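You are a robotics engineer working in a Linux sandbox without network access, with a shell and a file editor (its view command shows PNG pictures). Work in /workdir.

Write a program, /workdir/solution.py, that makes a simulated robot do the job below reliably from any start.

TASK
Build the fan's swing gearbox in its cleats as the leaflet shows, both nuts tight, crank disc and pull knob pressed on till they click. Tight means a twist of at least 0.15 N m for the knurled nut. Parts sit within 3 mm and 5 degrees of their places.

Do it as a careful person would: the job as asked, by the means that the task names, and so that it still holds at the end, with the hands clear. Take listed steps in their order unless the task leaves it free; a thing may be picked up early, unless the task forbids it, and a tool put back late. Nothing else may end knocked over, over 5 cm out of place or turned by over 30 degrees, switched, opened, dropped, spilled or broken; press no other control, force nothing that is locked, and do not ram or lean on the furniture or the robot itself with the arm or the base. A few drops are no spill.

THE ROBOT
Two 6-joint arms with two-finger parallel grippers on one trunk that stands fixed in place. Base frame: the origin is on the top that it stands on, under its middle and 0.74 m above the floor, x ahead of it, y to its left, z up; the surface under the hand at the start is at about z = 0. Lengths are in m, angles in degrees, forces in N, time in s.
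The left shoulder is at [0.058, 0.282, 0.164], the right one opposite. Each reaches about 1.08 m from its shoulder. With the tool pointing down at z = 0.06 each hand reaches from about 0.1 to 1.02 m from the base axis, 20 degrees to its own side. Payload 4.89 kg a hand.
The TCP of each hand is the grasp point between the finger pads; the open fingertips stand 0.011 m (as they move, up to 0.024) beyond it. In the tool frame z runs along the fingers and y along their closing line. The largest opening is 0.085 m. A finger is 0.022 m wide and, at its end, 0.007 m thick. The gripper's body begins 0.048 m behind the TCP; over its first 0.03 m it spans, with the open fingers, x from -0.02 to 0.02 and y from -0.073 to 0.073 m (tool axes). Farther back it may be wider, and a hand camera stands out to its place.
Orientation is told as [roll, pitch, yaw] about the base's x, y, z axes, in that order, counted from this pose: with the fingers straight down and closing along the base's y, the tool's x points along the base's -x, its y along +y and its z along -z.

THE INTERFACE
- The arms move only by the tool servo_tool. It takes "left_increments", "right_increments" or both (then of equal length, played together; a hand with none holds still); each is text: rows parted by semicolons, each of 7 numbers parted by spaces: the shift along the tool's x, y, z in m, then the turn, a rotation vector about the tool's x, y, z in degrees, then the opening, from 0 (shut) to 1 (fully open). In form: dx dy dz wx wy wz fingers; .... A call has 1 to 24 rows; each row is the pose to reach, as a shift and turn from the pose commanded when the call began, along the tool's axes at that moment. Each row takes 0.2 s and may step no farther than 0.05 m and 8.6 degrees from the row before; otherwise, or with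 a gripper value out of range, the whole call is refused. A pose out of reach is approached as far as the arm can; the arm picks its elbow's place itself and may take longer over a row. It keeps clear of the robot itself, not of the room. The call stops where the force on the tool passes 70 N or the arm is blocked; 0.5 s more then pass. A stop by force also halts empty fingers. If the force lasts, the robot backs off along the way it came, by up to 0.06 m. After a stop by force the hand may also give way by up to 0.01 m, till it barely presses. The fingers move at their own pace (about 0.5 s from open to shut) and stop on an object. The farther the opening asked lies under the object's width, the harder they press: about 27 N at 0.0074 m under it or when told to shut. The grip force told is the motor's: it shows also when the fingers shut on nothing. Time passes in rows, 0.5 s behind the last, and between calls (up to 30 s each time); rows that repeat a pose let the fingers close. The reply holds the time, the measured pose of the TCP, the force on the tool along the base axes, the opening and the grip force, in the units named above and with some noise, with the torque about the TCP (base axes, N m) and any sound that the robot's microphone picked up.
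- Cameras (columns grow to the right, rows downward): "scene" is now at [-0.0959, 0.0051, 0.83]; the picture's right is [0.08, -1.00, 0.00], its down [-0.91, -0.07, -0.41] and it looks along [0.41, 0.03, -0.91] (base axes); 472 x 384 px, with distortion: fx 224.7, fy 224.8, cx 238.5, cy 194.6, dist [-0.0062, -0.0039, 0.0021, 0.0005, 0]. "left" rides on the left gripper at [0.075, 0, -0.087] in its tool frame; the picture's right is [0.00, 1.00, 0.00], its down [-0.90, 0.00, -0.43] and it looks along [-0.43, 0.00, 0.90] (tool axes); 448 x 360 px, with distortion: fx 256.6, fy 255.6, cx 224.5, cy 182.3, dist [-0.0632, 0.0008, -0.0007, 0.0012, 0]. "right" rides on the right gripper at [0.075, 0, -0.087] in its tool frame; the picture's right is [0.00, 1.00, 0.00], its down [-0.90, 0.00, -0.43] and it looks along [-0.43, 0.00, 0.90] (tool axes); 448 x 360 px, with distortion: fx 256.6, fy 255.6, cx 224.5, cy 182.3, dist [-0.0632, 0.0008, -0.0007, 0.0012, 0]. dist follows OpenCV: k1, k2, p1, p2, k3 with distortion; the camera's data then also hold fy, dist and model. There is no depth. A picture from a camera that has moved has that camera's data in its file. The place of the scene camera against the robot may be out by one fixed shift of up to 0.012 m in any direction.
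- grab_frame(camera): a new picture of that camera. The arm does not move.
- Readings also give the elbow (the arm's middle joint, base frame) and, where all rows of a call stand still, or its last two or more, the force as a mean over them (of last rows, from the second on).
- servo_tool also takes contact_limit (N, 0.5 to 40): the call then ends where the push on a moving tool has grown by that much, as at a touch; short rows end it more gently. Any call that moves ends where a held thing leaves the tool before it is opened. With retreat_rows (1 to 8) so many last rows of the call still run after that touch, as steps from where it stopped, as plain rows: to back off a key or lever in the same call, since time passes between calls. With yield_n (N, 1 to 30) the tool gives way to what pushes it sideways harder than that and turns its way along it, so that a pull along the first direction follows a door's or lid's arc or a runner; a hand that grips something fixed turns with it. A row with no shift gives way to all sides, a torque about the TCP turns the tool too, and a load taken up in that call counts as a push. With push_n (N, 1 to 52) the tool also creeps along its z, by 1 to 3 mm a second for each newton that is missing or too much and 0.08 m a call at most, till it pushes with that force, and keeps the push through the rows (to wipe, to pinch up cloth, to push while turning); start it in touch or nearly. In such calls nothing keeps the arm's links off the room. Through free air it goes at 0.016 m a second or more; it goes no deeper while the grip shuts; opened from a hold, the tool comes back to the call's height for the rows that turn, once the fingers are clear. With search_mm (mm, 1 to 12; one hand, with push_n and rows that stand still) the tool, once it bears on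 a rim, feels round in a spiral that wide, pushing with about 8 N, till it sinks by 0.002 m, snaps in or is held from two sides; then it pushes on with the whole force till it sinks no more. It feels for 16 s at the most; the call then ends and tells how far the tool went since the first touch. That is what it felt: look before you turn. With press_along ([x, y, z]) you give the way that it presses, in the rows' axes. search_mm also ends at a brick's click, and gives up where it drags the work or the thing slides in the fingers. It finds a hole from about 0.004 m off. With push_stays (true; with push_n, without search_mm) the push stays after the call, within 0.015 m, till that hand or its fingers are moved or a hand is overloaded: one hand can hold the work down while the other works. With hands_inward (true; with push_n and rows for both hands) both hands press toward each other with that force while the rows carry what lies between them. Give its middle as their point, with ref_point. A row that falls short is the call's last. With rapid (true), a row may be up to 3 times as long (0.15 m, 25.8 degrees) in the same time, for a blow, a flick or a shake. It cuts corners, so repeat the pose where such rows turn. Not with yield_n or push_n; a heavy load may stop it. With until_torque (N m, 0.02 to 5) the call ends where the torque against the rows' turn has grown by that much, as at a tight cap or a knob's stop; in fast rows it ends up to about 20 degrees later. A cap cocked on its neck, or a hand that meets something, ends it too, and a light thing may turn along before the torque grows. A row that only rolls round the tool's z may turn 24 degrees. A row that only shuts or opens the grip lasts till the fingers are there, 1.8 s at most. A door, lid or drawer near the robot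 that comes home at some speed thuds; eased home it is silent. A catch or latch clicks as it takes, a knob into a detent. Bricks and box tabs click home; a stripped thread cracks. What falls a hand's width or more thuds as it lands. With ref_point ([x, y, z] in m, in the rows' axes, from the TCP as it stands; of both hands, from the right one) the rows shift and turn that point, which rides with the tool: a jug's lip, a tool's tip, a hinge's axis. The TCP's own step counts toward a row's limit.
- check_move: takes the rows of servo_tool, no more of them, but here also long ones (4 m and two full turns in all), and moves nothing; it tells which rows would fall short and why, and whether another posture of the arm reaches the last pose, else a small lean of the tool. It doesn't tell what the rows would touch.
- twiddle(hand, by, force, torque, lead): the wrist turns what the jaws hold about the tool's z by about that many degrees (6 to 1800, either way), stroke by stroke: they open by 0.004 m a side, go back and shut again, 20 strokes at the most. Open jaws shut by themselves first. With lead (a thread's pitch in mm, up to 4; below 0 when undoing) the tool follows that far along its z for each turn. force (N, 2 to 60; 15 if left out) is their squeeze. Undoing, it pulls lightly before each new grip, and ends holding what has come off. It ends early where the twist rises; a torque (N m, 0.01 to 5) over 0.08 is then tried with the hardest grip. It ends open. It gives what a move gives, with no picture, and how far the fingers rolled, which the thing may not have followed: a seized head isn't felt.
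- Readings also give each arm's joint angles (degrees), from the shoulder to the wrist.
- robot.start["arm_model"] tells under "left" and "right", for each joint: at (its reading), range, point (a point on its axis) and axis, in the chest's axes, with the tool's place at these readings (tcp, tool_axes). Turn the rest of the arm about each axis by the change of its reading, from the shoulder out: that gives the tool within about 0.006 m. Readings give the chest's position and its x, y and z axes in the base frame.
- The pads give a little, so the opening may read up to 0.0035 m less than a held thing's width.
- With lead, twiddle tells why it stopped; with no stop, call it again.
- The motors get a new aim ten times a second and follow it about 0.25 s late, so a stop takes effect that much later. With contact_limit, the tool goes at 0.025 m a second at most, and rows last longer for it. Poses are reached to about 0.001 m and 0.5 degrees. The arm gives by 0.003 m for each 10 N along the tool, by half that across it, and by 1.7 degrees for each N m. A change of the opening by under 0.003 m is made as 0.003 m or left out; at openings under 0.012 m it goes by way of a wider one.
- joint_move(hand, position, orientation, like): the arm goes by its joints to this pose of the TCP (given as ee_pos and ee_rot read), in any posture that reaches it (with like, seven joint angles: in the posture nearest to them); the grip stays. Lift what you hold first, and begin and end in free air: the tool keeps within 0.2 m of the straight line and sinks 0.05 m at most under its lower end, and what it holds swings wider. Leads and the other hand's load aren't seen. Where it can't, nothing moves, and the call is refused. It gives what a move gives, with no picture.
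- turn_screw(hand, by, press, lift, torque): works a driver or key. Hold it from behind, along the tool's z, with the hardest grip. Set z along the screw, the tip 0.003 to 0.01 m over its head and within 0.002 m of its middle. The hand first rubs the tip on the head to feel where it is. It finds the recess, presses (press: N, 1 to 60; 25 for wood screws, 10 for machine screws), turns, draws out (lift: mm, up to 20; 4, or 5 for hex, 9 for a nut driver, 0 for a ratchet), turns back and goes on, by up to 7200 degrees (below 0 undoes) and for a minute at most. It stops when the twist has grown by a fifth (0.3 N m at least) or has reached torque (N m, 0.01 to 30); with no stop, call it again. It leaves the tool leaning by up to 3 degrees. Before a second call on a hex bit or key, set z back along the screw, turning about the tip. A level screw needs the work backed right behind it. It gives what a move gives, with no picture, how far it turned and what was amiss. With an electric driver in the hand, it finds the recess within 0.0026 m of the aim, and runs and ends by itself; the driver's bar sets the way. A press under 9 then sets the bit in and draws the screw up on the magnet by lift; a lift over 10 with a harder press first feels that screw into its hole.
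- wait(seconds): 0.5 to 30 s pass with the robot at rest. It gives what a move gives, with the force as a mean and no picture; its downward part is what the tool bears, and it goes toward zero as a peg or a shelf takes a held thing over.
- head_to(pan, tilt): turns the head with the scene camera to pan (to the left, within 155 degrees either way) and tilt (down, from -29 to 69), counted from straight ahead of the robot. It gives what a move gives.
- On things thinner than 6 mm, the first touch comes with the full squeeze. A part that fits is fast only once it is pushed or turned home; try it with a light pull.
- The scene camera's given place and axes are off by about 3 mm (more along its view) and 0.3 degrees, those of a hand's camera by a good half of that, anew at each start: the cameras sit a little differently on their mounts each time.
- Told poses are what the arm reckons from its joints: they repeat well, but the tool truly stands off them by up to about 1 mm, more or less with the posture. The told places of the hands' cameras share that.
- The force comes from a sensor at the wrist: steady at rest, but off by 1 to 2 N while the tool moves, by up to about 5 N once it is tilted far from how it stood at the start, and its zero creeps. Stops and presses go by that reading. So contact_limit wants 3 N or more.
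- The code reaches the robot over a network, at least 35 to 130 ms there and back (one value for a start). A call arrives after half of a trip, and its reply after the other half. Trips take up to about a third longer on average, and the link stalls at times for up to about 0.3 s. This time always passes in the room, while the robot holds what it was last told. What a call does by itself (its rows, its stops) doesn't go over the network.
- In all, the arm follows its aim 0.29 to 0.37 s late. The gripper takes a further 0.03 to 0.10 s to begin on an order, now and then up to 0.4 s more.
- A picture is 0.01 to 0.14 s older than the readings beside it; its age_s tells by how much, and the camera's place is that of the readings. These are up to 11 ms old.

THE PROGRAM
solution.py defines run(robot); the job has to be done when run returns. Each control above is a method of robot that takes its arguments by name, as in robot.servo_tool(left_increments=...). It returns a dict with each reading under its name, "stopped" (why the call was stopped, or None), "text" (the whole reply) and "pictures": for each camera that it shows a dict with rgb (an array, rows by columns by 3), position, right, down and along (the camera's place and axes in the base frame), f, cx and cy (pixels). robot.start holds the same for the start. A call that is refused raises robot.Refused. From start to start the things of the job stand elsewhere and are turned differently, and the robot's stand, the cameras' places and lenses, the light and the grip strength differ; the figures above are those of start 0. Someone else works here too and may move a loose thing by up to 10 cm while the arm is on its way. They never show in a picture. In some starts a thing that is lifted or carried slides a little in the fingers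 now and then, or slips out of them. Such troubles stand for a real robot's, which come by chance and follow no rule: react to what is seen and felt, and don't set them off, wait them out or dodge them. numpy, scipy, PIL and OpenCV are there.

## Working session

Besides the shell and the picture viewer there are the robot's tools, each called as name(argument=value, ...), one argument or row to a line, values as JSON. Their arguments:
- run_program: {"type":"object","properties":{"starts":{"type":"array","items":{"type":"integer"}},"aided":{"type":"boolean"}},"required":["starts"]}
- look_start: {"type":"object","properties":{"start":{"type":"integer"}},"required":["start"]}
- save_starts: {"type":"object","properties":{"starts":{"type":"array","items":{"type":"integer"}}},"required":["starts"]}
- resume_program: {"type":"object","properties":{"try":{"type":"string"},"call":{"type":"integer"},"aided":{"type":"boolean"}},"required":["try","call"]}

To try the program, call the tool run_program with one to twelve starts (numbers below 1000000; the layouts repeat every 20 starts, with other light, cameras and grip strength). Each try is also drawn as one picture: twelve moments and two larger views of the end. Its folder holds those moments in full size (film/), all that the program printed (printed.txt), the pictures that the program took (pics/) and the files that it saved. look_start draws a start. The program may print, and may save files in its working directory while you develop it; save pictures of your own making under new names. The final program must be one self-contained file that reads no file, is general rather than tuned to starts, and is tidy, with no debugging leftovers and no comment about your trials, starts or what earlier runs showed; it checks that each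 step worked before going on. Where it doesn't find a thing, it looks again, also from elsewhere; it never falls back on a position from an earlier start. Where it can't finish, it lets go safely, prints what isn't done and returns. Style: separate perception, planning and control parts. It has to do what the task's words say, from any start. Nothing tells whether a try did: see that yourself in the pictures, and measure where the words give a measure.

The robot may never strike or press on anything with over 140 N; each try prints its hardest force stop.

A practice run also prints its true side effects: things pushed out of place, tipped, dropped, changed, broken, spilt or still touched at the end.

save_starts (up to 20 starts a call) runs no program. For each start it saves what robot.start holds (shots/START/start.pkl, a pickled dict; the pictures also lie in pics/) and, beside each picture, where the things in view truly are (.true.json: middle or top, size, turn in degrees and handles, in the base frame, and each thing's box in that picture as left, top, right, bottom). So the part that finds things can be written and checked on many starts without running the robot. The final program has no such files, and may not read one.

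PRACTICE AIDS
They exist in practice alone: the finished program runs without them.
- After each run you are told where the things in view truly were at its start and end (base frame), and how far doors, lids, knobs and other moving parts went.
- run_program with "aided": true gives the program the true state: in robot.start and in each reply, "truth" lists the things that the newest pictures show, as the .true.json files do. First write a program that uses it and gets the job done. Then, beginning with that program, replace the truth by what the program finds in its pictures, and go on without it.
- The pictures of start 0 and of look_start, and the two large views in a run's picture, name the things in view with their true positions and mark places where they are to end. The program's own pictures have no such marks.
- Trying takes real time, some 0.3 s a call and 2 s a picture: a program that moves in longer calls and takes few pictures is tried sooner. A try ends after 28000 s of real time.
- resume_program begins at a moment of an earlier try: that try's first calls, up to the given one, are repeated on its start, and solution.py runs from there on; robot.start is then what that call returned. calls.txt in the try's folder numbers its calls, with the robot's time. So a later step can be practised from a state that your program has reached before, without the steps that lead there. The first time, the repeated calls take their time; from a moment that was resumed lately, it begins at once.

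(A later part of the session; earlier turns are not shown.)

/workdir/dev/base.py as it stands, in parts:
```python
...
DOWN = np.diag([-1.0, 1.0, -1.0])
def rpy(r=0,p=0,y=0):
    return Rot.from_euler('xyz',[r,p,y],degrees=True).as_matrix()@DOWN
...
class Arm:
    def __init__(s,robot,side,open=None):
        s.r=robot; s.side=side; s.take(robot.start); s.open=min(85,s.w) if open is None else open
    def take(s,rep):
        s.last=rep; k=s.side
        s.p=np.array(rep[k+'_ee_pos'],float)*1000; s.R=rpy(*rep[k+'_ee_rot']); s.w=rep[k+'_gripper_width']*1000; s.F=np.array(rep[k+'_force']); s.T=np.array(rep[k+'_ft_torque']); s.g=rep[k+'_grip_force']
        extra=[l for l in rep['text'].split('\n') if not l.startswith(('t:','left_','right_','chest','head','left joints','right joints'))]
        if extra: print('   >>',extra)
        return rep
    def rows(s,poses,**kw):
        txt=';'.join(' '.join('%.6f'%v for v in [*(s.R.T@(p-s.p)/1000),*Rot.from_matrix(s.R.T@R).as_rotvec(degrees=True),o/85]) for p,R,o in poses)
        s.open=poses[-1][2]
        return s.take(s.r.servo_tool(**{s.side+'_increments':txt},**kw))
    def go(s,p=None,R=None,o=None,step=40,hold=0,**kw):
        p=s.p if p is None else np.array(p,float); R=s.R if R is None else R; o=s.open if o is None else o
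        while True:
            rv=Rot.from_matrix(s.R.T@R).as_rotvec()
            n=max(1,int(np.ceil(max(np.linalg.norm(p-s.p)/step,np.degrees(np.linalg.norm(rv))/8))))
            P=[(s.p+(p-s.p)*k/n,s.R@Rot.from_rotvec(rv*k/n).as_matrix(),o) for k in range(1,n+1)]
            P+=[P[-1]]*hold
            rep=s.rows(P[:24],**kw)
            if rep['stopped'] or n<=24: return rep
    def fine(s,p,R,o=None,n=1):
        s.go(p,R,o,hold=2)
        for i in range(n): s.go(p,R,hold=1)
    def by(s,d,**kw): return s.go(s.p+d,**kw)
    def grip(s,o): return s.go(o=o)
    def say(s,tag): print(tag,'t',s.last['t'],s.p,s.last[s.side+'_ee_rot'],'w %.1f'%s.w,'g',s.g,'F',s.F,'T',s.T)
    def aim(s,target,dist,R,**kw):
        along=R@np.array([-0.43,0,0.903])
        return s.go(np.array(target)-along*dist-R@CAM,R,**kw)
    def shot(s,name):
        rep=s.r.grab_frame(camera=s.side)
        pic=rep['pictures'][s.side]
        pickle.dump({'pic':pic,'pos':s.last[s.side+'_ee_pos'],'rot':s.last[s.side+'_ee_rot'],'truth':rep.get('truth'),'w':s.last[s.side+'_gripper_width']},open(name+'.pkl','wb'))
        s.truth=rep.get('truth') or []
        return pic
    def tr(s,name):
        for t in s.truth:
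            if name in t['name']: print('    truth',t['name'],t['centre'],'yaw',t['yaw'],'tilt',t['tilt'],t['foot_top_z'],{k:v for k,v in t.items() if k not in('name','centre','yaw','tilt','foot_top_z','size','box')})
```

View /tmp/a.png

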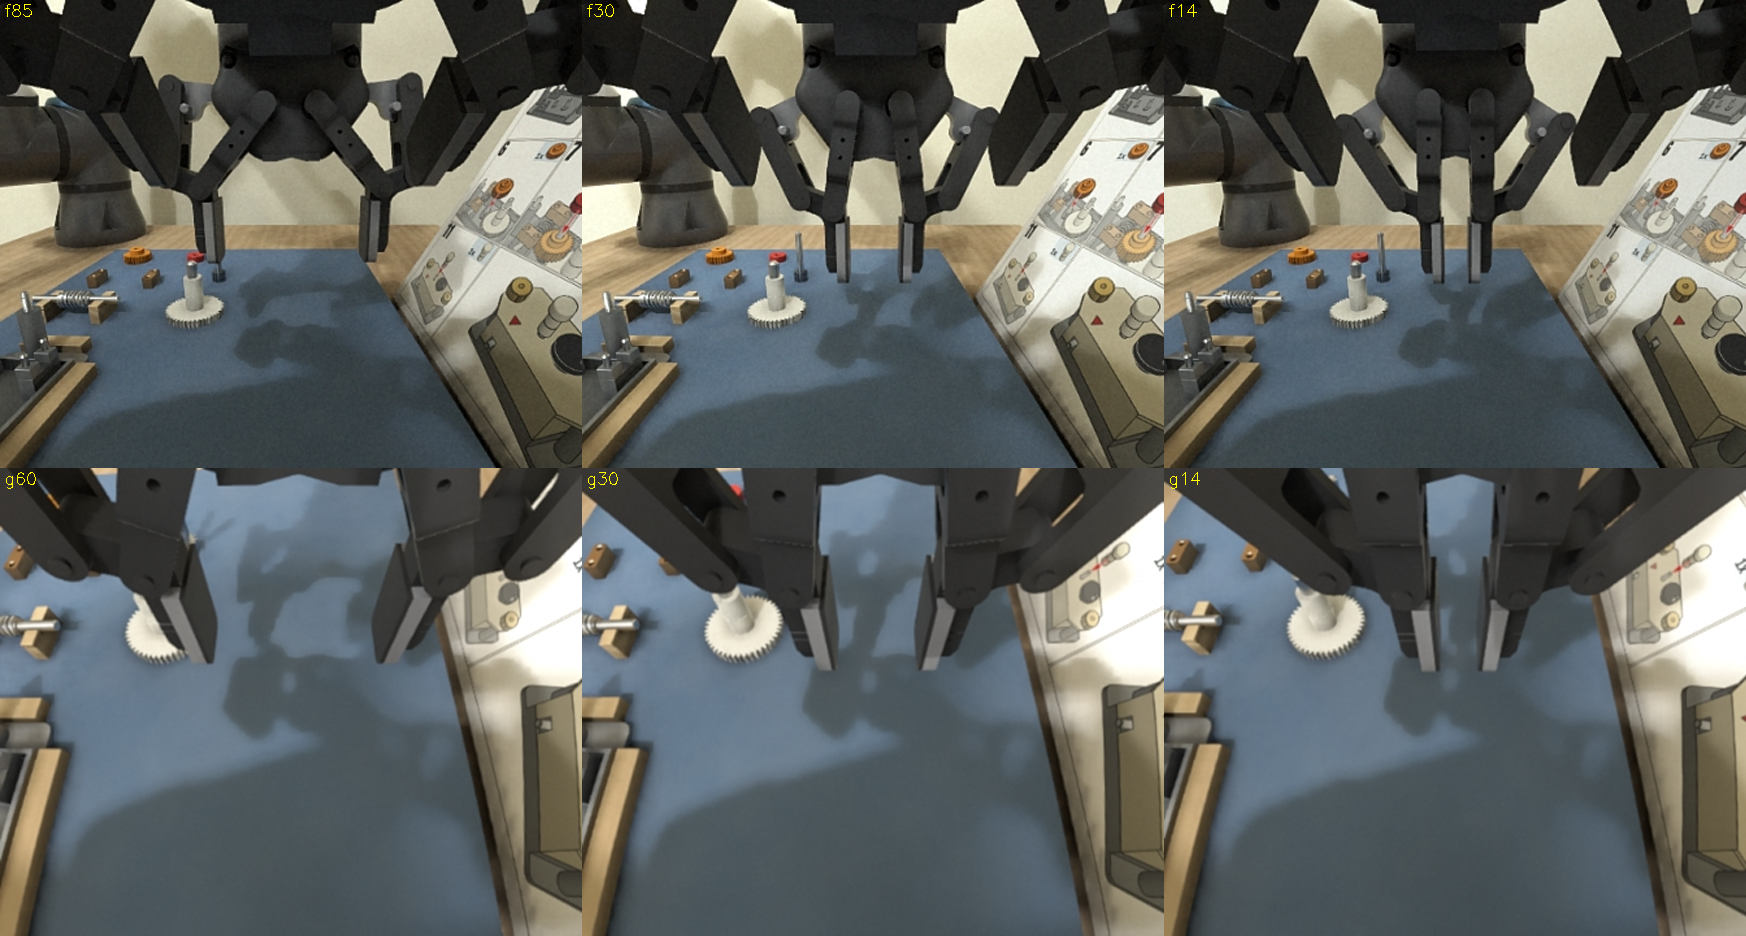

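```bash
cd /workdir; cat > dev/e4.py <<'E'
def run(robot):
    L=Arm(robot,'left'); Rr=Arm(robot,'right')
    Rr.go([420,-300,300])
    L.go([400,100,250]); L.go([300,0,150],rpy(),hold=2); L.say('0')
    def step(d,w=(0,0,0),n=2,**kw):
        row=' '.join('%.6f'%v for v in [*(DOWN@np.array(d)/1000),*(DOWN@np.array(w)),1])
        L.take(robot.servo_tool(left_increments=';'.join([row]*n),**kw))
    for ax in range(3):
        out=[]
        for s in [1]*12+[-1]*12:
            step(np.eye(3)[ax]*0.2*s); out.append([*L.p,*L.last['left_ee_rot']])
        print('axis',ax); print(np.array(out).T)
    for ax in (0,2):
        out=[]
        for s in [1]*8+[-1]*8:
            step((0,0,0),np.eye(3)[ax]*0.15*s); out.append([*L.p,*L.last['left_ee_rot']])
        print('rot',ax); print(np.array(out).T)
    for kw in (dict(contact_limit=5),dict(yield_n=10),dict(ref_point=[0,0,0.024])):
        out=[]
        for s in [1]*10:
            step((0,0.2,0),**kw); out.append([*L.p,*L.last['left_ee_rot']])
        print(kw); print(np.array(out).T)
E
cat dev/base.py dev/e4.py > solution.py
```

```text
(no output)
```

run_program(
  starts=[0],
  aided=true,
)

```text
start 0: the program ran to its end; ended at 149 s after 137 calls; force stops 0; side effects: none; picture: runs/008_start0/film.png
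truly, at the start (base frame, m): worm shaft middle [0.227, 0.085, 0.039], turned -90.0 degrees; bearing block middle [0.207, 0.15, 0.03], turned -90.0 degrees; bearing block middle [0.262, 0.15, 0.03], turned -90.0 degrees; large crank gear middle [0.322, 0.09, 0.047], turned -90.0 degrees; worm wheel middle [0.217, 0.22, 0.032], turned -90.0 degrees; clutch ring middle [0.287, 0.22, 0.028], turned -90.0 degrees; gearbox cover middle [0.317, -0.185, 0.039], turned -90.0 degrees; knurled nut middle [0.207, -0.285, 0.031], turned -90.0 degrees; knurled nut middle [0.267, -0.285, 0.031], turned -90.0 degrees; crank disc middle [0.217, -0.16, 0.035], turned -90.0 degrees; pull knob middle [0.217, -0.22, 0.04], turned -90.0 degrees; leaflet middle [0.599, -0.051, 0.133], turned -91.0 degrees; blue job board middle [0.327, -0.035, 0.02], turned -90.0 degrees; gear case middle [0.242, -0.035, 0.05], turned -90.0 degrees; blue work shorts middle [0.49, -0.547, 0.004], its own corners (two of the hem, then the upper outer ends) [[0.254, -0.363, 0.002], [0.253, -0.374, 0.008], [0.731, -0.492, 0.007], [0.731, -0.488, -0.002]], the middle of its top edge [0.73, -0.687, 0.0], 53% lying open
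truly, at the end (base frame, m): worm shaft middle [0.227, 0.085, 0.039], turned -90.0 degrees; bearing block middle [0.207, 0.15, 0.03], turned -90.0 degrees; bearing block middle [0.262, 0.15, 0.03], turned -90.0 degrees; large crank gear middle [0.322, 0.09, 0.047], turned -90.0 degrees; worm wheel middle [0.217, 0.22, 0.032], turned -90.0 degrees; clutch ring middle [0.287, 0.22, 0.028], turned -90.0 degrees; gearbox cover middle [0.317, -0.185, 0.039], turned -90.0 degrees; knurled nut middle [0.207, -0.285, 0.031], turned -90.0 degrees; knurled nut middle [0.267, -0.285, 0.031], turned -90.0 degrees; crank disc middle [0.217, -0.16, 0.035], turned -90.0 degrees; pull knob middle [0.217, -0.22, 0.04], turned -90.0 degrees; gear case middle [0.242, -0.035, 0.05], turned -90.0 degrees; blue job board middle [0.327, -0.035, 0.02], turned -90.0 degrees; leaflet middle [0.599, -0.051, 0.133], turned -91.0 degrees; blue work shorts middle [0.49, -0.547, 0.004], its own corners (two of the hem, then the upper outer ends) [[0.254, -0.363, 0.002], [0.253, -0.374, 0.008], [0.731, -0.492, 0.007], [0.731, -0.488, -0.002]], the middle of its top edge [0.73, -0.687, 0.0], 53% lying open
.1   0.1   0.1   0.1   0.1   0.1   0.1   0.1   0.1   0.1   0.1   0.1   0.1   0.1   0.1   0.1]]
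rot 0
[[299.9 299.9 300.  300.  300.  300.  300.  300.  300.  300.  299.9 300.  300.  300.  299.9 299.9]
 [ -0.4  -0.4  -0.4  -0.5  -0.4  -0.5  -0.5  -0.5  -0.5  -0.5  -0.5  -0.4  -0.4  -0.4  -0.3  -0.3]
 [150.9 150.9 150.9 150.9 150.9 150.9 150.9 150.9 150.9 150.9 150.8 150.8 150.8 150.8 150.8 150.8]
 [  0.    0.    0.5   0.5   0.5   0.5   1.    1.    1.    1.    0.5   0.5   0.5   0.5   0.    0. ]
 [  0.    0.    0.    0.    0.    0.    0.1   0.1   0.1   0.1   0.    0.    0.    0.    0.    0. ]
 [  0.1   0.1   0.1   0.1   0.1   0.1   0.1   0.1   0.1   0.1   0.1   0.1   0.1   0.1   0.1   0.1]]
rot 2
[[299.9 299.9 299.9 299.9 300.  299.9 299.9 299.9 300.  299.9 300.  299.9 299.9 300.  300.  300. ]
 [ -0.3  -0.3  -0.4  -0.4  -0.3  -0.4  -0.3  -0.3  -0.3  -0.3  -0.4  -0.3  -0.3  -0.3  -0.4  -0.4]
 [150.8 150.8 150.8 150.8 150.8 150.8 150.7 150.7 150.7 150.7 150.7 150.7 150.7 150.7 150.7 150.7]
 [  0.    0.    0.    0.    0.    0.    0.    0.    0.    0.    0.    0.    0.    0.    0.    0. ]
 [  0.    0.    0.    0.    0.    0.    0.    0.    0.    0.    0.    0.    0.    0.    0.    0. ]
 [  0.1   0.1   0.6   0.6   0.6   0.6   1.1   1.1   1.1   1.1   0.6   0.6   0.6   0.6   0.1   0.1]]
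{'contact_limit': 5}
[[299.9 300.  300.  300.4 300.4 300.4 300.4 300.4 300.1 300.1]
 [ -0.4  -0.4  -0.4   1.1   1.1   1.1   1.1   1.1   1.8   1.8]
 [150.7 150.7 150.7 150.5 150.4 150.4 150.4 150.4 150.6 150.6]
 [  0.    0.    0.    0.    0.    0.    0.    0.    0.    0. ]
 [  0.    0.    0.    0.    0.    0.    0.    0.    0.    0. ]
 [  0.1   0.1   0.1   0.1   0.1   0.1   0.1   0.1   0.1   0.1]]
{'yield_n': 10}
[[300.1 300.1 300.1 300.  300.  300.  300.  300.  299.9 299.9]
 [  1.8   1.8   1.8   2.8   2.8   2.8   2.8   2.8   3.7   3.7]
 [150.6 150.6 150.6 150.4 150.4 150.4 150.4 150.4 150.5 150.4]
 [  0.    0.    0.    0.    0.    0.    0.    0.    0.    0. ]
 [  0.    0.    0.    0.    0.    0.    0.    0.    0.    0. ]
 [  0.1   0.1   0.1   0.1   0.1   0.1   0.1   0.1   0.1   0.1]]
{'ref_point': [0, 0, 0.024]}
[[299.9 299.9 299.9 299.8 299.8 299.8 299.8 299.8 299.8 299.8]
 [  3.7   3.7   3.7   4.9   4.9   4.9   4.9   4.9   5.8   5.7]
 [150.4 150.4 150.4 150.6 150.5 150.5 150.5 150.5 150.3 150.3]
 [  0.    0.    0.    0.    0.    0.    0.    0.    0.    0. ]
 [  0.    0.    0.    0.    0.    0.    0.    0.    0.    0. ]
 [  0.1   0.1   0.1   0.1   0.1   0.1   0.1   0.1   0.1   0.1]]
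```

```bash
cd /workdir; r=$(ls -d runs/* | tail -1); head -24 $r/printed.txt | tr -s ' '
```

```text
0 t 5.8 [300.2 -0.3 150.1] [0.0, 0.0, 0.1] w 85.1 g 0.1 F [ 0.8 -0.2 0.1] T [0.02 0.1 0. ]
axis 0
[[300.3 300.3 300.3 301.1 301.1 301.1 301.1 301.1 302.2 302.2 302.2 302.2 302.2 302.2 302.2 302.2 301.2 301.3 301.3 301.3 301.3 300.3 300.3 300.3]
 [ -0.2 -0.2 -0.2 -0.2 -0.2 -0.2 -0.2 -0.2 0.1 0.1 0.1 0.1 0.1 0.1 0.1 0.1 -0. -0. -0. -0. -0. -0.2 -0.1 -0.2]
 [150.2 150.2 150.2 150.3 150.3 150.3 150.3 150.3 150.2 150.2 150.2 150.2 150.2 150.2 150.2 150.2 150.2 150.1 150.2 150.1 150.2 151.2 151.1 151.1]
 [ 0. 0. 0. 0. 0. 0. 0. 0. 0. 0. 0. 0. 0. 0. 0. 0. 0. 0. 0. 0. 0. 0. 0. 0. ]
 [ 0. 0. 0. 0. 0. 0. 0. 0. 0. 0. 0. 0. 0. 0. 0. 0. 0. 0. 0. 0. 0. 0. 0. 0. ]
 [ 0.1 0.1 0.1 0.1 0.1 0.1 0.1 0.1 0.1 0.1 0.1 0.1 0.1 0.1 0.1 0.1 0.1 0.1 0.1 0.1 0.1 0.1 0.1 0.1]]
axis 1
[[300.3 300.3 300.3 300.3 300.3 300.3 300.3 300.3 300. 300. 300. 300. 300. 300. 300. 300. 300.3 300.3 300.3 300.3 300.3 300.3 300.3 300.4]
 [ -0.2 -0.2 -0.2 0.9 0.8 0.8 0.8 0.8 1.9 1.9 1.9 1.9 1.9 1.9 1.9 1.9 0.8 0.8 0.8 0.8 0.8 -0.2 -0.2 -0.2]
 [151.1 151.1 151.1 151.1 151.1 151.1 151.1 151.1 151.1 151. 151. 151. 151.1 151. 151. 151. 151. 151. 151. 151. 151. 150.9 151. 151. ]
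 [ 0. 0. 0. 0. 0. 0. 0. 0. 0. 0. 0. 0. 0. 0. 0. 0. 0. 0. 0. 0. 0. 0. 0. 0. ]
 [ 0. 0. 0. 0. 0. 0. 0. 0. 0. 0. 0. 0. 0. 0. 0. 0. 0. 0. 0. 0. 0. 0. 0. 0. ]
 [ 0.1 0.1 0.1 0.1 0.1 0.1 0.1 0.1 0.1 0.1 0.1 0.1 0.1 0.1 0.1 0.1 0.1 0.1 0.1 0.1 0.1 0.1 0.1 0.1]]
axis 2
[[300.4 300.4 300.3 300.4 300.2 300.3 300.2 300.3 300.2 300.2 300.2 300.1 300.2 300.2 300.2 300.1 300.1 300.2 300.2 300.1 300.2 299.9 299.9 299.9]
 [ -0.2 -0.2 -0.2 -0.2 -0.3 -0.3 -0.3 -0.3 -0.3 -0.3 -0.3 -0.3 -0.3 -0.3 -0.3 -0.2 -0.2 -0.2 -0.2 -0.2 -0.2 -0.4 -0.4 -0.4]
 [151. 151. 151. 151. 152. 151.9 151.9 151.9 151.9 153.1 153. 153. 153. 153. 153. 151.8 151.9 151.9 151.9 151.9 151.9 150.9 150.9 150.9]
 [ 0. 0. 0. 0. 0. 0. 0. 0. 0. 0. 0. 0. 0. 0. 0. 0. 0. 0. 0. 0. 0. 0. 0. 0. ]
 [ 0. 0. 0. 0. 0. 0. 0. 0. 0. 0. 0. 0. 0. 0. 0. 0. 0. 0. 0. 0. 0. 0. 0. 0. ]
 [ 0.1 0.1 0.1 0.1 0.1 0.1 0.1 0.1 0.1 0.1 0.1 0.1 0.1 0.1 0.1 0.1 0.1 0.1 0.1 0.1 0.1 0.1 0.1 0.1]]
rot 0
[[299.9 299.9 300. 300. 300. 300. 300. 300. 300. 300. 299.9 300. 300. 300. 299.9 299.9]
```

```bash
cd /workdir; python3 - <<'E'
s=open('dev/base.py').read()
a=s.index('    def rows(');b=s.index('    def by(')
s=s[:a]+'''    def rows(s,poses,**kw):
        txt=';'.join(' '.join('%.6f'%v for v in [*(s.cR.T@(p-s.cp)/1000),*Rot.from_matrix(s.cR.T@R).as_rotvec(degrees=True),o/85]) for p,R,o in poses)
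        s.open=poses[-1][2]; p0=s.cp.copy(); R0=s.cR
        rep=s.take(s.r.servo_tool(**{s.side+'_increments':txt},**kw))
        s.cp,s.cR=np.array(poses[-1][0],float),poses[-1][1]
        if rep['stopped']:
            if 'line' in rep['stopped']:
                d=s.cp-p0; d/=max(1e-9,np.linalg.norm(d)); s.cp=p0+d*(d@(s.p-p0))
                if not np.allclose(R0,s.cR): s.cR=s.R
            else: s.cp,s.cR=s.p.copy(),s.R
        if 'push_n' in kw: s.cp[2]=s.p[2]
        return rep
    def go(s,p=None,R=None,o=None,step=40,hold=0,**kw):
        p=s.cp if p is None else np.array(p,float); R=s.cR if R is None else R; o=s.open if o is None else o
        while True:
            rv=Rot.from_matrix(s.cR.T@R).as_rotvec()
            n=max(1,int(np.ceil(max(np.linalg.norm(p-s.cp)/step,np.degrees(np.linalg.norm(rv))/8)-1e-6)))
            P=[(s.cp+(p-s.cp)*k/n,s.cR@Rot.from_rotvec(rv*k/n).as_matrix(),o) for k in range(1,n+1)]
            P+=[P[-1]]*hold
            rep=s.rows(P[:24],**kw)
            if rep['stopped'] or n<=24: return rep
    def fine(s,p,R=None,o=None):
        p=np.array(p,float); s.go(p,R,o,hold=1)
        d=s.p+np.round(p-s.p)-p
        if abs(s.p-s.cp).max()>0.8: print('   drift',s.p-s.cp); s.cp=s.p.copy()
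        s.go(s.p+np.round(p-s.p),hold=1); print('   fine err',s.p-p,s.last[s.side+'_ee_rot'])
'''+s[b:]
s=s.replace("s.go(s.p+d,**kw)","s.go(s.cp+d,**kw)").replace("if open is None else open","if open is None else open; s.cp=s.p.copy(); s.cR=s.R")
s=s.replace("if extra: print('   >>',extra)","if extra: print('   >>',[e.replace('the force on the tool changed by as much as was asked; the commanded pose now lies on the row\\'s line, as far along as the tool got','contact') for e in extra])")
open('dev/base.py','w').write(s)
E
cat > dev/e5.py <<'E'
C=np.array([242.5,-34.7,24]); OFF=np.array([0.25,0.45,0]); TIP=23.7
def cw(x,y,z): return C+[y,-x,z]
def pick(A,name,xy,ztip,yaw,o,tipo=TIP):
    p=np.array([*xy,24+ztip+tipo])+OFF
    A.go([*A.cp[:2],max(A.cp[2],125)]); A.go([*p[:2],125],rpy(0,0,yaw),o)
    A.go(p+[0,0,25]); A.fine(p); A.shot(name+'_pre'); A.tr(name)
    A.grip(0); A.say('gripped'); off=np.array([*xy,24])+OFF-A.p
    A.by([0,0,10],step=4); A.go([*A.cp[:2],130],hold=1); A.say('lifted'); A.shot(name+'_up'); A.tr(name)
    off=A.cR.T@off; off[1]=0; print('   in hand',off)
    return off
def place(A,name,off,seat,yaw,free,o,tests=()):
    R=rpy(0,0,yaw); p=seat-R@off
    A.go([*p[:2],max(A.cp[2],p[2]+free+5)],R)
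    for d in [*tests,(0,0)]:
        A.fine(p+[*d,free])
        A.by([0,0,-free-1.5],step=1,contact_limit=6); A.say('  in %s depth left %.1f'%(d,A.p[2]-p[2])); A.shot(name+'_in'); A.tr(name)
        if d!=(0,0): A.go([*A.cp[:2],p[2]+free],step=5); A.say('  out')
    A.grip(o); A.say('open'); A.by([0,0,10],step=4); A.go([*A.cp[:2],125],hold=1); A.shot(name+'_done'); A.tr(name); A.tr('case')
def run(robot):
    L=Arm(robot,'left'); Rr=Arm(robot,'right')
    Rr.go([450,-280,300]); L.go([400,200,280]); L.go([300,100,200],rpy())
    off=pick(L,'worm shaft',(227,85),12,0,24)
    place(L,'worm shaft',off,cw(-31.5,0,20-15.3),0,13,17,[(0,1),(0,-1)])
    off=pick(L,'block',(262,150),4,0,34)
    place(L,'block',off,cw(-31.5,19,23),0,9,27,[(0,1),(1,0),(-1,-1),(2,0)])
    off=pick(L,'block',(207,150),4,0,34)
    place(L,'block',off,cw(-31.5,-19,23),0,9,27)
    off=pick(L,'crank gear',(322,90),20,0,26)
    place(L,'crank gear',off,cw(18,0,4.5),0,20,19,[(0,1),(1,1),(2,0)])
    off=pick(L,'spindle',(327,160),36,90,18)
    place(L,'spindle',off,cw(-10,0,4.5),90,13,13,[(0,1),(1,0)])
E
cat dev/base.py dev/e5.py > solution.py
```

```text
(no output)
```

run_program(
  starts=[0],
  aided=true,
)

```text
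start 0: the program ran to its end; ended at 168 s after 153 calls; force stops 0; side effects: none; picture: runs/009_start0/film.png
truly, at the start (base frame, m): worm shaft middle [0.227, 0.085, 0.039], turned -90.0 degrees; bearing block middle [0.207, 0.15, 0.03], turned -90.0 degrees; bearing block middle [0.262, 0.15, 0.03], turned -90.0 degrees; large crank gear middle [0.322, 0.09, 0.047], turned -90.0 degrees; worm wheel middle [0.217, 0.22, 0.032], turned -90.0 degrees; clutch ring middle [0.287, 0.22, 0.028], turned -90.0 degrees; gearbox cover middle [0.317, -0.185, 0.039], turned -90.0 degrees; knurled nut middle [0.207, -0.285, 0.031], turned -90.0 degrees; knurled nut middle [0.267, -0.285, 0.031], turned -90.0 degrees; crank disc middle [0.217, -0.16, 0.035], turned -90.0 degrees; pull knob middle [0.217, -0.22, 0.04], turned -90.0 degrees; leaflet middle [0.599, -0.051, 0.133], turned -91.0 degrees; blue job board middle [0.327, -0.035, 0.02], turned -90.0 degrees; gear case middle [0.242, -0.035, 0.05], turned -90.0 degrees; blue work shorts middle [0.49, -0.547, 0.004], its own corners (two of the hem, then the upper outer ends) [[0.254, -0.363, 0.002], [0.253, -0.374, 0.008], [0.731, -0.492, 0.007], [0.731, -0.488, -0.002]], the middle of its top edge [0.73, -0.687, 0.0], 53% lying open
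truly, at the end (base frame, m): worm shaft middle [0.242, -0.003, 0.044], turned -90.0 degrees; bearing block middle [0.223, -0.003, 0.053], turned -90.0 degrees; bearing block middle [0.261, -0.003, 0.053], turned -90.0 degrees; large crank gear middle [0.242, -0.053, 0.053], turned -90.0 degrees; pinion spindle middle [0.242, -0.025, 0.055], turned -90.0 degrees; worm wheel middle [0.217, 0.22, 0.032], turned -90.0 degrees; clutch ring middle [0.287, 0.22, 0.028], turned -90.0 degrees; gearbox cover middle [0.317, -0.185, 0.039], turned -90.0 degrees; knurled nut middle [0.207, -0.285, 0.031], turned -90.0 degrees; knurled nut middle [0.267, -0.285, 0.031], turned -90.0 degrees; crank disc middle [0.217, -0.16, 0.035], turned -90.0 degrees; pull knob middle [0.217, -0.22, 0.04], turned -90.0 degrees; gear case middle [0.242, -0.035, 0.05], turned -90.0 degrees; blue job board middle [0.327, -0.035, 0.02], turned -90.0 degrees; leaflet middle [0.599, -0.051, 0.133], turned -91.0 degrees; blue work shorts middle [0.49, -0.547, 0.004], its own corners (two of the hem, then the upper outer ends) [[0.254, -0.363, 0.002], [0.253, -0.374, 0.008], [0.731, -0.492, 0.007], [0.731, -0.488, -0.002]], the middle of its top edge [0.73, -0.687, 0.0], 53% lying open
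-0.053, 0.068] yaw -90.0 tilt 0 [0.045, 0.09] {}
  out t 124.6 [244.  -52.9  93.2] [0.0, 0.0, 0.1] w 14.1 g 26.2 F [0.1 0.1 0. ] T [-0.03  0.   -0.01]
   fine err [ 0.45 -0.3   0.4 ] [0.0, 0.0, 0.1]
   >> ['stopped in row 9 (left hand): contact']
  in (0, 0) depth left 15.2 t 129.1 [242.7 -52.8  87.7] [0.0, 0.1, 0.1] w 14.1 g 26.7 F [0.5 0.6 0.8] T [-0.04  0.13 -0.01]
    truth large crank gear [0.242, -0.053, 0.067] yaw -90.0 tilt 0 [0.044, 0.089] {}
open t 130.2 [242.8 -53.2  87.7] [0.0, 0.1, 0.1] w 18.9 g 0.0 F [0.9 0.4 0.2] T [-0.07  0.13  0.01]
    truth large crank gear [0.242, -0.053, 0.053] yaw -90.0 tilt 0 [0.03, 0.075] {}
    truth gear case [0.242, -0.035, 0.05] yaw -90.0 tilt 0 [0.024, 0.075] {}
   fine err [ 0.35 -0.45  0.1 ] [0.1, 0.1, 90.1]
    truth pinion spindle [0.327, 0.16, 0.05] yaw -90.0 tilt 0 [0.024, 0.075] {}
gripped t 140.8 [327.6 159.6  83.9] [0.1, 0.2, 90.1] w 6.1 g 24.9 F [ 0.6 -0.4  1. ] T [-0.11  0.06  0.01]
lifted t 143.2 [327.7 159.4 130.2] [0.1, 0.1, 90.1] w 6.1 g 25.5 F [ 0.3  0.1 -0.3] T [-0.03  0.04 -0.01]
    truth pinion spindle [0.327, 0.16, 0.096] yaw -90.0 tilt 0 [0.07, 0.121] {}
   in hand [-0.85  0.   59.9 ]
   fine err [-0.4  -0.55  0.3 ] [0.1, 0.1, 90.1]
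  in (0, 1) depth left 0.6 t 150.9 [242.4 -24.7  89. ] [0.1, 0.1, 90.1] w 6.1 g 24.6 F [ 0.3 -0.1  4.4] T [ 0.09  0.1  -0.01]
    truth pinion spindle [0.242, -0.024, 0.055] yaw -90.0 tilt 1 [0.029, 0.08] {}
  out t 152.3 [242.4 -24.7 101.8] [0.1, 0.1, 90.1] w 6.1 g 25.1 F [ 0.7  0.6 -0.2] T [-0.09  0.1  -0.01]
   fine err [0.   0.15 0.2 ] [0.1, 0.1, 90.1]
   >> ['stopped in row 9 (left hand): contact']
  in (1, 0) depth left 8.2 t 156.9 [243.2 -25.6  96.6] [0.2, 0.1, 90.1] w 6.1 g 25.0 F [0.6 0.  0.9] T [ 0.02  0.16 -0.01]
    truth pinion spindle [0.243, -0.025, 0.062] yaw -90.0 tilt 1 [0.036, 0.088] {}
  out t 158.0 [243.2 -25.5 101.5] [0.1, 0.1, 90.1] w 6.1 g 25.2 F [ 0.3  0.1 -0.4] T [-0.03  0.04 -0.01]
   fine err [-0.3   0.05  0.2 ] [0.1, 0.1, 90.1]
   >> ['stopped in row 15 (left hand): contact']
  in (0, 0) depth left 0.5 t 163.8 [242.4 -25.6  88.9] [0.1, 0.1, 90.1] w 6.1 g 24.8 F [0.9 0.1 1.3] T [-0.02  0.15  0.01]
    truth pinion spindle [0.242, -0.025, 0.055] yaw -90.0 tilt 0 [0.029, 0.08] {}
open t 165.4 [242.4 -25.6  88.8] [0.1, 0.1, 90.1] w 12.8 g 0.0 F [ 0.5 -0.1  1.2] T [0.   0.08 0.  ]
    truth pinion spindle [0.242, -0.025, 0.055] yaw -90.0 tilt 0 [0.029, 0.08] {}
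    truth gear case [0.242, -0.035, 0.05] yaw -90.0 tilt 0 [0.024, 0.075] {}
```

```bash
cd /workdir; r=$(ls -d runs/* | tail -1); echo $r; cat $r/printed.txt | tr -s ' ' | grep -v "^ out"| cut -c1-170
```

```text
runs/009_start0
 fine err [-0.35 0.25 0.3 ] [0.1, 0.0, 0.1]
 truth worm shaft [0.227, 0.085, 0.039] yaw -90.0 tilt 0 [0.033, 0.045] {}
gripped t 11.5 [226.9 85.8 59.9] [0.1, 0.0, 0.1] w 12.8 g 26.9 F [0.8 0.1 0.3] T [-0.02 0.12 0.02]
lifted t 14.1 [226.8 85.9 129.6] [0.1, 0.0, 0.1] w 12.8 g 27.0 F [ 0.4 -0.2 -0.3] T [ 0.03 0.06 -0.02]
 truth worm shaft [0.227, 0.086, 0.109] yaw -90.0 tilt 2 [0.102, 0.115] {}
 in hand [-0.35 0. 35.9 ]
 drift [ 0.05 -0.1 3.6 ]
 fine err [ 0.25 -0.3 3.4 ] [0.6, 0.0, 0.1]
 >> ['stopped in row 4 (left hand): contact']
 in (0, 1) depth left 16.7 t 19.1 [242.6 -2.6 81.3] [0.2, -0.1, 0.1] w 12.8 g 27.1 F [ 0.8 -0.1 2.9] T [-0.06 0.09 -0.02]
 truth worm shaft [0.243, -0.003, 0.06] yaw -90.0 tilt 2 [0.054, 0.067] {}
 drift [0.55 1.2 3.3 ]
 fine err [0.25 0.5 3. ] [0.9, -0.3, 0.1]
 >> ['stopped in row 5 (left hand): contact']
 in (0, -1) depth left 15.1 t 23.8 [241.1 -5. 79.7] [0.4, -0.4, 0.1] w 12.8 g 26.9 F [0.4 0.4 0. ] T [-0.05 0.06 -0.01]
 truth worm shaft [0.241, -0.005, 0.059] yaw -90.0 tilt 2 [0.052, 0.066] {}
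 drift [-0.65 -1.6 1.1 ]
 fine err [-0.15 0.1 1.3 ] [-0.3, 0.1, 0.2]
 >> ['stopped in row 11 (left hand): contact']
 in (0, 0) depth left 6.2 t 29.6 [242.8 -3.7 70.8] [-0.3, 0.1, 0.1] w 12.8 g 26.9 F [ 0.5 -3.3 0.5] T [-0.09 0.07 0.02]
 truth worm shaft [0.243, -0.004, 0.05] yaw -90.0 tilt 1 [0.043, 0.057] {}
open t 30.7 [242.6 -2.7 71.3] [0.1, 0.1, 0.1] w 17.3 g 0.1 F [ 1.3 -3. 0.8] T [-0.07 0.03 -0.02]
 truth worm shaft [0.242, -0.003, 0.044] yaw -90.0 tilt 30 [0.035, 0.053] {}
 truth gear case [0.242, -0.035, 0.05] yaw -90.0 tilt 0 [0.024, 0.075] {}
 fine err [0.15 0.35 0.2 ] [0.2, 0.1, 0.1]
 truth bearing block [0.207, 0.15, 0.03] yaw -90.0 tilt 0 [0.024, 0.035] {}
 truth bearing block [0.262, 0.15, 0.03] yaw -90.0 tilt 0 [0.024, 0.035] {}
gripped t 40.0 [262.4 150.8 51.8] [0.2, 0.1, 0.1] w 22.7 g 27.1 F [0.5 0.2 0.4] T [-0.02 0.08 0. ]
lifted t 42.6 [262.2 151.1 130.3] [0.2, 0.1, 0.1] w 22.7 g 26.6 F [ 0.6 0. -0.5] T [-0.01 0.1 -0.01]
 truth bearing block [0.207, 0.15, 0.03] yaw -90.0 tilt 0 [0.024, 0.035] {}
 truth bearing block [0.262, 0.151, 0.108] yaw -90.0 tilt 0 [0.103, 0.114] {}
 in hand [ 0.15 0. 27.8 ]
 fine err [-0.35 0.2 0.4 ] [0.2, 0.1, 0.1]
 in (0, 1) depth left 0.4 t 49.4 [261.9 -2.3 75.2] [-0.2, 0.0, 0.1] w 22.7 g 26.8 F [ 1. -2.8 1.9] T [-0.18 0.07 0.01]
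 truth bearing block [0.207, 0.15, 0.03] yaw -90.0 tilt 0 [0.024, 0.035] {}
 truth bearing block [0.261, -0.003, 0.053] yaw -90.0 tilt 0 [0.047, 0.058] {}
 fine err [0.25 0. 0. ] [0.0, 0.0, 0.1]
 >> ['stopped in row 7 (left hand): contact']
 in (1, 0) depth left 6.1 t 55.0 [262.6 -3. 80.9] [0.0, 0.1, 0.1] w 22.7 g 27.0 F [0.2 0.9 0.6] T [-0.16 0.1 -0.01]
 truth bearing block [0.207, 0.15, 0.03] yaw -90.0 tilt 0 [0.024, 0.035] {}
 truth bearing block [0.262, -0.004, 0.059] yaw -90.0 tilt 0 [0.053, 0.064] {}
 fine err [ 0.05 -0.6 -0.1 ] [0.0, 0.0, 0.1]
 >> ['stopped in row 7 (left hand): contact']
 in (-1, -1) depth left 6.3 t 60.0 [260.9 -4.1 81.1] [0.0, 0.0, 0.1] w 22.7 g 27.0 F [0.7 0.2 0.7] T [0.03 0.08 0. ]
 truth bearing block [0.207, 0.15, 0.03] yaw -90.0 tilt 0 [0.024, 0.035] {}
 truth bearing block [0.26, -0.004, 0.059] yaw -90.0 tilt 0 [0.053, 0.064] {}
 fine err [-0.25 0.4 -0.3 ] [0.0, 0.0, 0.1]
 >> ['stopped in row 6 (left hand): contact']
 in (2, 0) depth left 6.9 t 65.0 [263.6 -2.7 81.7] [0.0, 0.0, 0.1] w 22.7 g 27.0 F [ 0.5 -0.4 0.3] T [ 0.01 0.05 -0.01]
 truth bearing block [0.207, 0.15, 0.03] yaw -90.0 tilt 0 [0.024, 0.035] {}
 truth bearing block [0.263, -0.003, 0.06] yaw -90.0 tilt 0 [0.054, 0.065] {}
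 fine err [-0.05 0.2 -0.3 ] [0.0, 0.0, 0.1]
 >> ['stopped in row 11 (left hand): contact']
 in (0, 0) depth left 0.2 t 71.0 [261.7 -2.9 75. ] [0.0, 0.0, 0.1] w 22.7 g 26.6 F [ 1. -0.3 0.5] T [0.03 0.13 0. ]
 truth bearing block [0.207, 0.15, 0.03] yaw -90.0 tilt 0 [0.024, 0.035] {}
 truth bearing block [0.261, -0.003, 0.053] yaw -90.0 tilt 0 [0.047, 0.058] {}
open t 72.5 [261.7 -2.9 74.9] [0.0, 0.0, 0.1] w 27.5 g 0.0 F [ 0.6 -0.2 0.5] T [0.02 0.08 0. ]
 truth bearing block [0.207, 0.15, 0.03] yaw -90.0 tilt 0 [0.024, 0.035] {}
 truth bearing block [0.261, -0.003, 0.053] yaw -90.0 tilt 0 [0.047, 0.058] {}
 truth gear case [0.242, -0.035, 0.05] yaw -90.0 tilt 0 [0.024, 0.075] {}
 fine err [-0.05 -0.25 0.4 ] [0.0, 0.0, 0.1]
 truth bearing block [0.207, 0.15, 0.03] yaw -90.0 tilt 0 [0.024, 0.035] {}
 truth bearing block [0.261, -0.003, 0.053] yaw -90.0 tilt 0 [0.047, 0.058] {}
gripped t 82.1 [207.2 150.2 52. ] [0.0, 0.0, 0.1] w 22.7 g 26.8 F [1.4 0.3 0.6] T [-0.04 0.2 0. ]
lifted t 84.7 [206.9 150.4 130.2] [0.0, 0.1, 0.1] w 22.7 g 26.7 F [ 1. 0. -0.3] T [-0.01 0.13 -0.01]
 truth bearing block [0.207, 0.15, 0.108] yaw -90.0 tilt 0 [0.102, 0.113] {}
 truth bearing block [0.261, -0.003, 0.053] yaw -90.0 tilt 0 [0.047, 0.058] {}
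 in hand [-0.05 0. 28. ]
 drift [-0.35 0.9 -0.3 ]
 fine err [-0.05 -0.3 -0.3 ] [0.0, 0.0, 0.1]
 >> ['stopped in row 7 (left hand): contact']
 in (0, 0) depth left 5.7 t 90.6 [223.6 -3.8 80.7] [0.0, 0.0, 0.1] w 22.7 g 26.8 F [0.9 0.7 1.6] T [-0.07 0.12 0.01]
 truth bearing block [0.223, -0.004, 0.058] yaw -90.0 tilt 0 [0.053, 0.064] {}
 truth bearing block [0.261, -0.003, 0.053] yaw -90.0 tilt 0 [0.047, 0.058] {}
open t 91.8 [223.6 -3.8 80.7] [0.0, 0.0, 0.1] w 27.5 g 0.1 F [0.9 0.2 0.9] T [-0.06 0.13 0.01]
 truth bearing block [0.222, -0.003, 0.053] yaw -90.0 tilt 0 [0.047, 0.058] {}
 truth bearing block [0.261, -0.003, 0.053] yaw -90.0 tilt 0 [0.047, 0.058] {}
 truth gear case [0.242, -0.035, 0.05] yaw -90.0 tilt 0 [0.024, 0.075] {}
 fine err [-0.05 -0.55 0.2 ] [0.0, 0.0, 0.1]
 truth large crank gear [0.322, 0.09, 0.047] yaw -90.0 tilt 0 [0.024, 0.069] {}
gripped t 100.8 [322.2 89.9 68. ] [0.0, 0.0, 0.1] w 14.1 g 26.7 F [ 0.4 -0.2 1.4] T [0.04 0.07 0. ]
lifted t 103.4 [322.4 90.6 130. ] [0.0, 0.1, 0.1] w 14.1 g 26.2 F [0.9 0.1 0.1] T [-0.01 0.14 -0.01]
 truth large crank gear [0.322, 0.09, 0.109] yaw -90.0 tilt 0 [0.086, 0.131] {}
 in hand [-0.05 0. 44. ]
 fine err [-0.05 -0.5 0.2 ] [0.0, 0.0, 0.1]
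 >> ['stopped in row 22 (left hand): contact']
 in (0, 1) depth left 1.4 t 112.8 [242.3 -52.2 73.9] [0.0, 0.0, 0.1] w 14.1 g 26.3 F [0.9 0.5 0.8] T [-0.09 0.14 0.02]
 truth large crank gear [0.242, -0.052, 0.053] yaw -90.0 tilt 0 [0.03, 0.075] {}
 fine err [-0.05 -0.2 0. ] [0.0, 0.0, 0.1]
 >> ['stopped in row 8 (left hand): contact']
 in (1, 1) depth left 15.2 t 118.7 [243. -52.2 87.7] [0.0, 0.0, 0.1] w 14.1 g 27.2 F [0.4 0.2 0.6] T [-0.03 0.11 -0.02]
 truth large crank gear [0.242, -0.053, 0.067] yaw -90.0 tilt 0 [0.044, 0.089] {}
 fine err [ 0.05 -0.8 0.3 ] [0.0, 0.0, 0.1]
 >> ['stopped in row 6 (left hand): contact']
 in (2, 0) depth left 16.3 t 123.6 [244.1 -52.8 88.8] [0.0, 0.1, 0.1] w 14.1 g 26.9 F [0. 0.5 0.6] T [-0.09 0.04 0.01]
 truth large crank gear [0.244, -0.053, 0.068] yaw -90.0 tilt 0 [0.045, 0.09] {}
 fine err [ 0.45 -0.3 0.4 ] [0.0, 0.0, 0.1]
 >> ['stopped in row 9 (left hand): contact']
 in (0, 0) depth left 15.2 t 129.1 [242.7 -52.8 87.7] [0.0, 0.1, 0.1] w 14.1 g 26.7 F [0.5 0.6 0.8] T [-0.04 0.13 -0.01]
 truth large crank gear [0.242, -0.053, 0.067] yaw -90.0 tilt 0 [0.044, 0.089] {}
open t 130.2 [242.8 -53.2 87.7] [0.0, 0.1, 0.1] w 18.9 g 0.0 F [0.9 0.4 0.2] T [-0.07 0.13 0.01]
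 truth large crank gear [0.242, -0.053, 0.053] yaw -90.0 tilt 0 [0.03, 0.075] {}
 truth gear case [0.242, -0.035, 0.05] yaw -90.0 tilt 0 [0.024, 0.075] {}
 fine err [ 0.35 -0.45 0.1 ] [0.1, 0.1, 90.1]
 truth pinion spindle [0.327, 0.16, 0.05] yaw -90.0 tilt 0 [0.024, 0.075] {}
gripped t 140.8 [327.6 159.6 83.9] [0.1, 0.2, 90.1] w 6.1 g 24.9 F [ 0.6 -0.4 1. ] T [-0.11 0.06 0.01]
lifted t 143.2 [327.7 159.4 130.2] [0.1, 0.1, 90.1] w 6.1 g 25.5 F [ 0.3 0.1 -0.3] T [-0.03 0.04 -0.01]
 truth pinion spindle [0.327, 0.16, 0.096] yaw -90.0 tilt 0 [0.07, 0.121] {}
 in hand [-0.85 0. 59.9 ]
 fine err [-0.4 -0.55 0.3 ] [0.1, 0.1, 90.1]
 in (0, 1) depth left 0.6 t 150.9 [242.4 -24.7 89. ] [0.1, 0.1, 90.1] w 6.1 g 24.6 F [ 0.3 -0.1 4.4] T [ 0.09 0.1 -0.01]
 truth pinion spindle [0.242, -0.024, 0.055] yaw -90.0 tilt 1 [0.029, 0.08] {}
 fine err [0. 0.15 0.2 ] [0.1, 0.1, 90.1]
 >> ['stopped in row 9 (left hand): contact']
 in (1, 0) depth left 8.2 t 156.9 [243.2 -25.6 96.6] [0.2, 0.1, 90.1] w 6.1 g 25.0 F [0.6 0. 0.9] T [ 0.02 0.16 -0.01]
 truth pinion spindle [0.243, -0.025, 0.062] yaw -90.0 tilt 1 [0.036, 0.088] {}
 fine err [-0.3 0.05 0.2 ] [0.1, 0.1, 90.1]
 >> ['stopped in row 15 (left hand): contact']
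 in (0, 0) depth left 0.5 t 163.8 [242.4 -25.6 88.9] [0.1, 0.1, 90.1] w 6.1 g 24.8 F [0.9 0.1 1.3] T [-0.02 0.15 0.01]
 truth pinion spindle [0.242, -0.025, 0.055] yaw -90.0 tilt 0 [0.029, 0.08] {}
open t 165.4 [242.4 -25.6 88.8] [0.1, 0.1, 90.1] w 12.8 g 0.0 F [ 0.5 -0.1 1.2] T [0. 0.08 0. ]
 truth pinion spindle [0.242, -0.025, 0.055] yaw -90.0 tilt 0 [0.029, 0.08] {}
 truth gear case [0.242, -0.035, 0.05] yaw -90.0 tilt 0 [0.024, 0.075] {}
```

```bash
cd /workdir; grep -n -E " 10[2-4]\.[0-9] s" runs/009_start0/calls.txt; python3 - <<'E'
s=open('dev/e5.py').read()
open('dev/common.py','w').write(s[:s.index('def run')])
E
cat > dev/e6.py <<'E'
def run(robot):
    L=Arm(robot,'left',0); L.cR=rpy(0,0,0)
    p=cw(18,0,6+44); L.go([*p[:2],130])
    def reset(): L.go([*L.cp[:2],p[2]+18],step=5); L.cp=L.p.copy()
    for d in [(0.7,0),(0,-1),(1.3,1),(2,0)]:
        print('==== plain',d); L.fine(p+[*d,18]); L.by([0,0,-19],step=1,contact_limit=16); L.say('left %.1f'%(L.p[2]-p[2])); reset()
        print('==== yield',d); L.fine(p+[*d,18]); L.by([0,0,-19],step=1,yield_n=1.5,contact_limit=16); L.say('left %.1f'%(L.p[2]-p[2])); reset()
        print('==== search',d); L.fine(p+[*d,18]); L.go(hold=1,push_n=10,search_mm=3); L.say('left %.1f'%(L.p[2]-p[2])); L.shot('x'); L.tr('crank gear'); reset()
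E
cat dev/base.py dev/common.py dev/e6.py > solution.py
```

```text
98:98 102.1 s servo_tool
99:99 103.4 s servo_tool
100:100 103.5 s grab_frame
```

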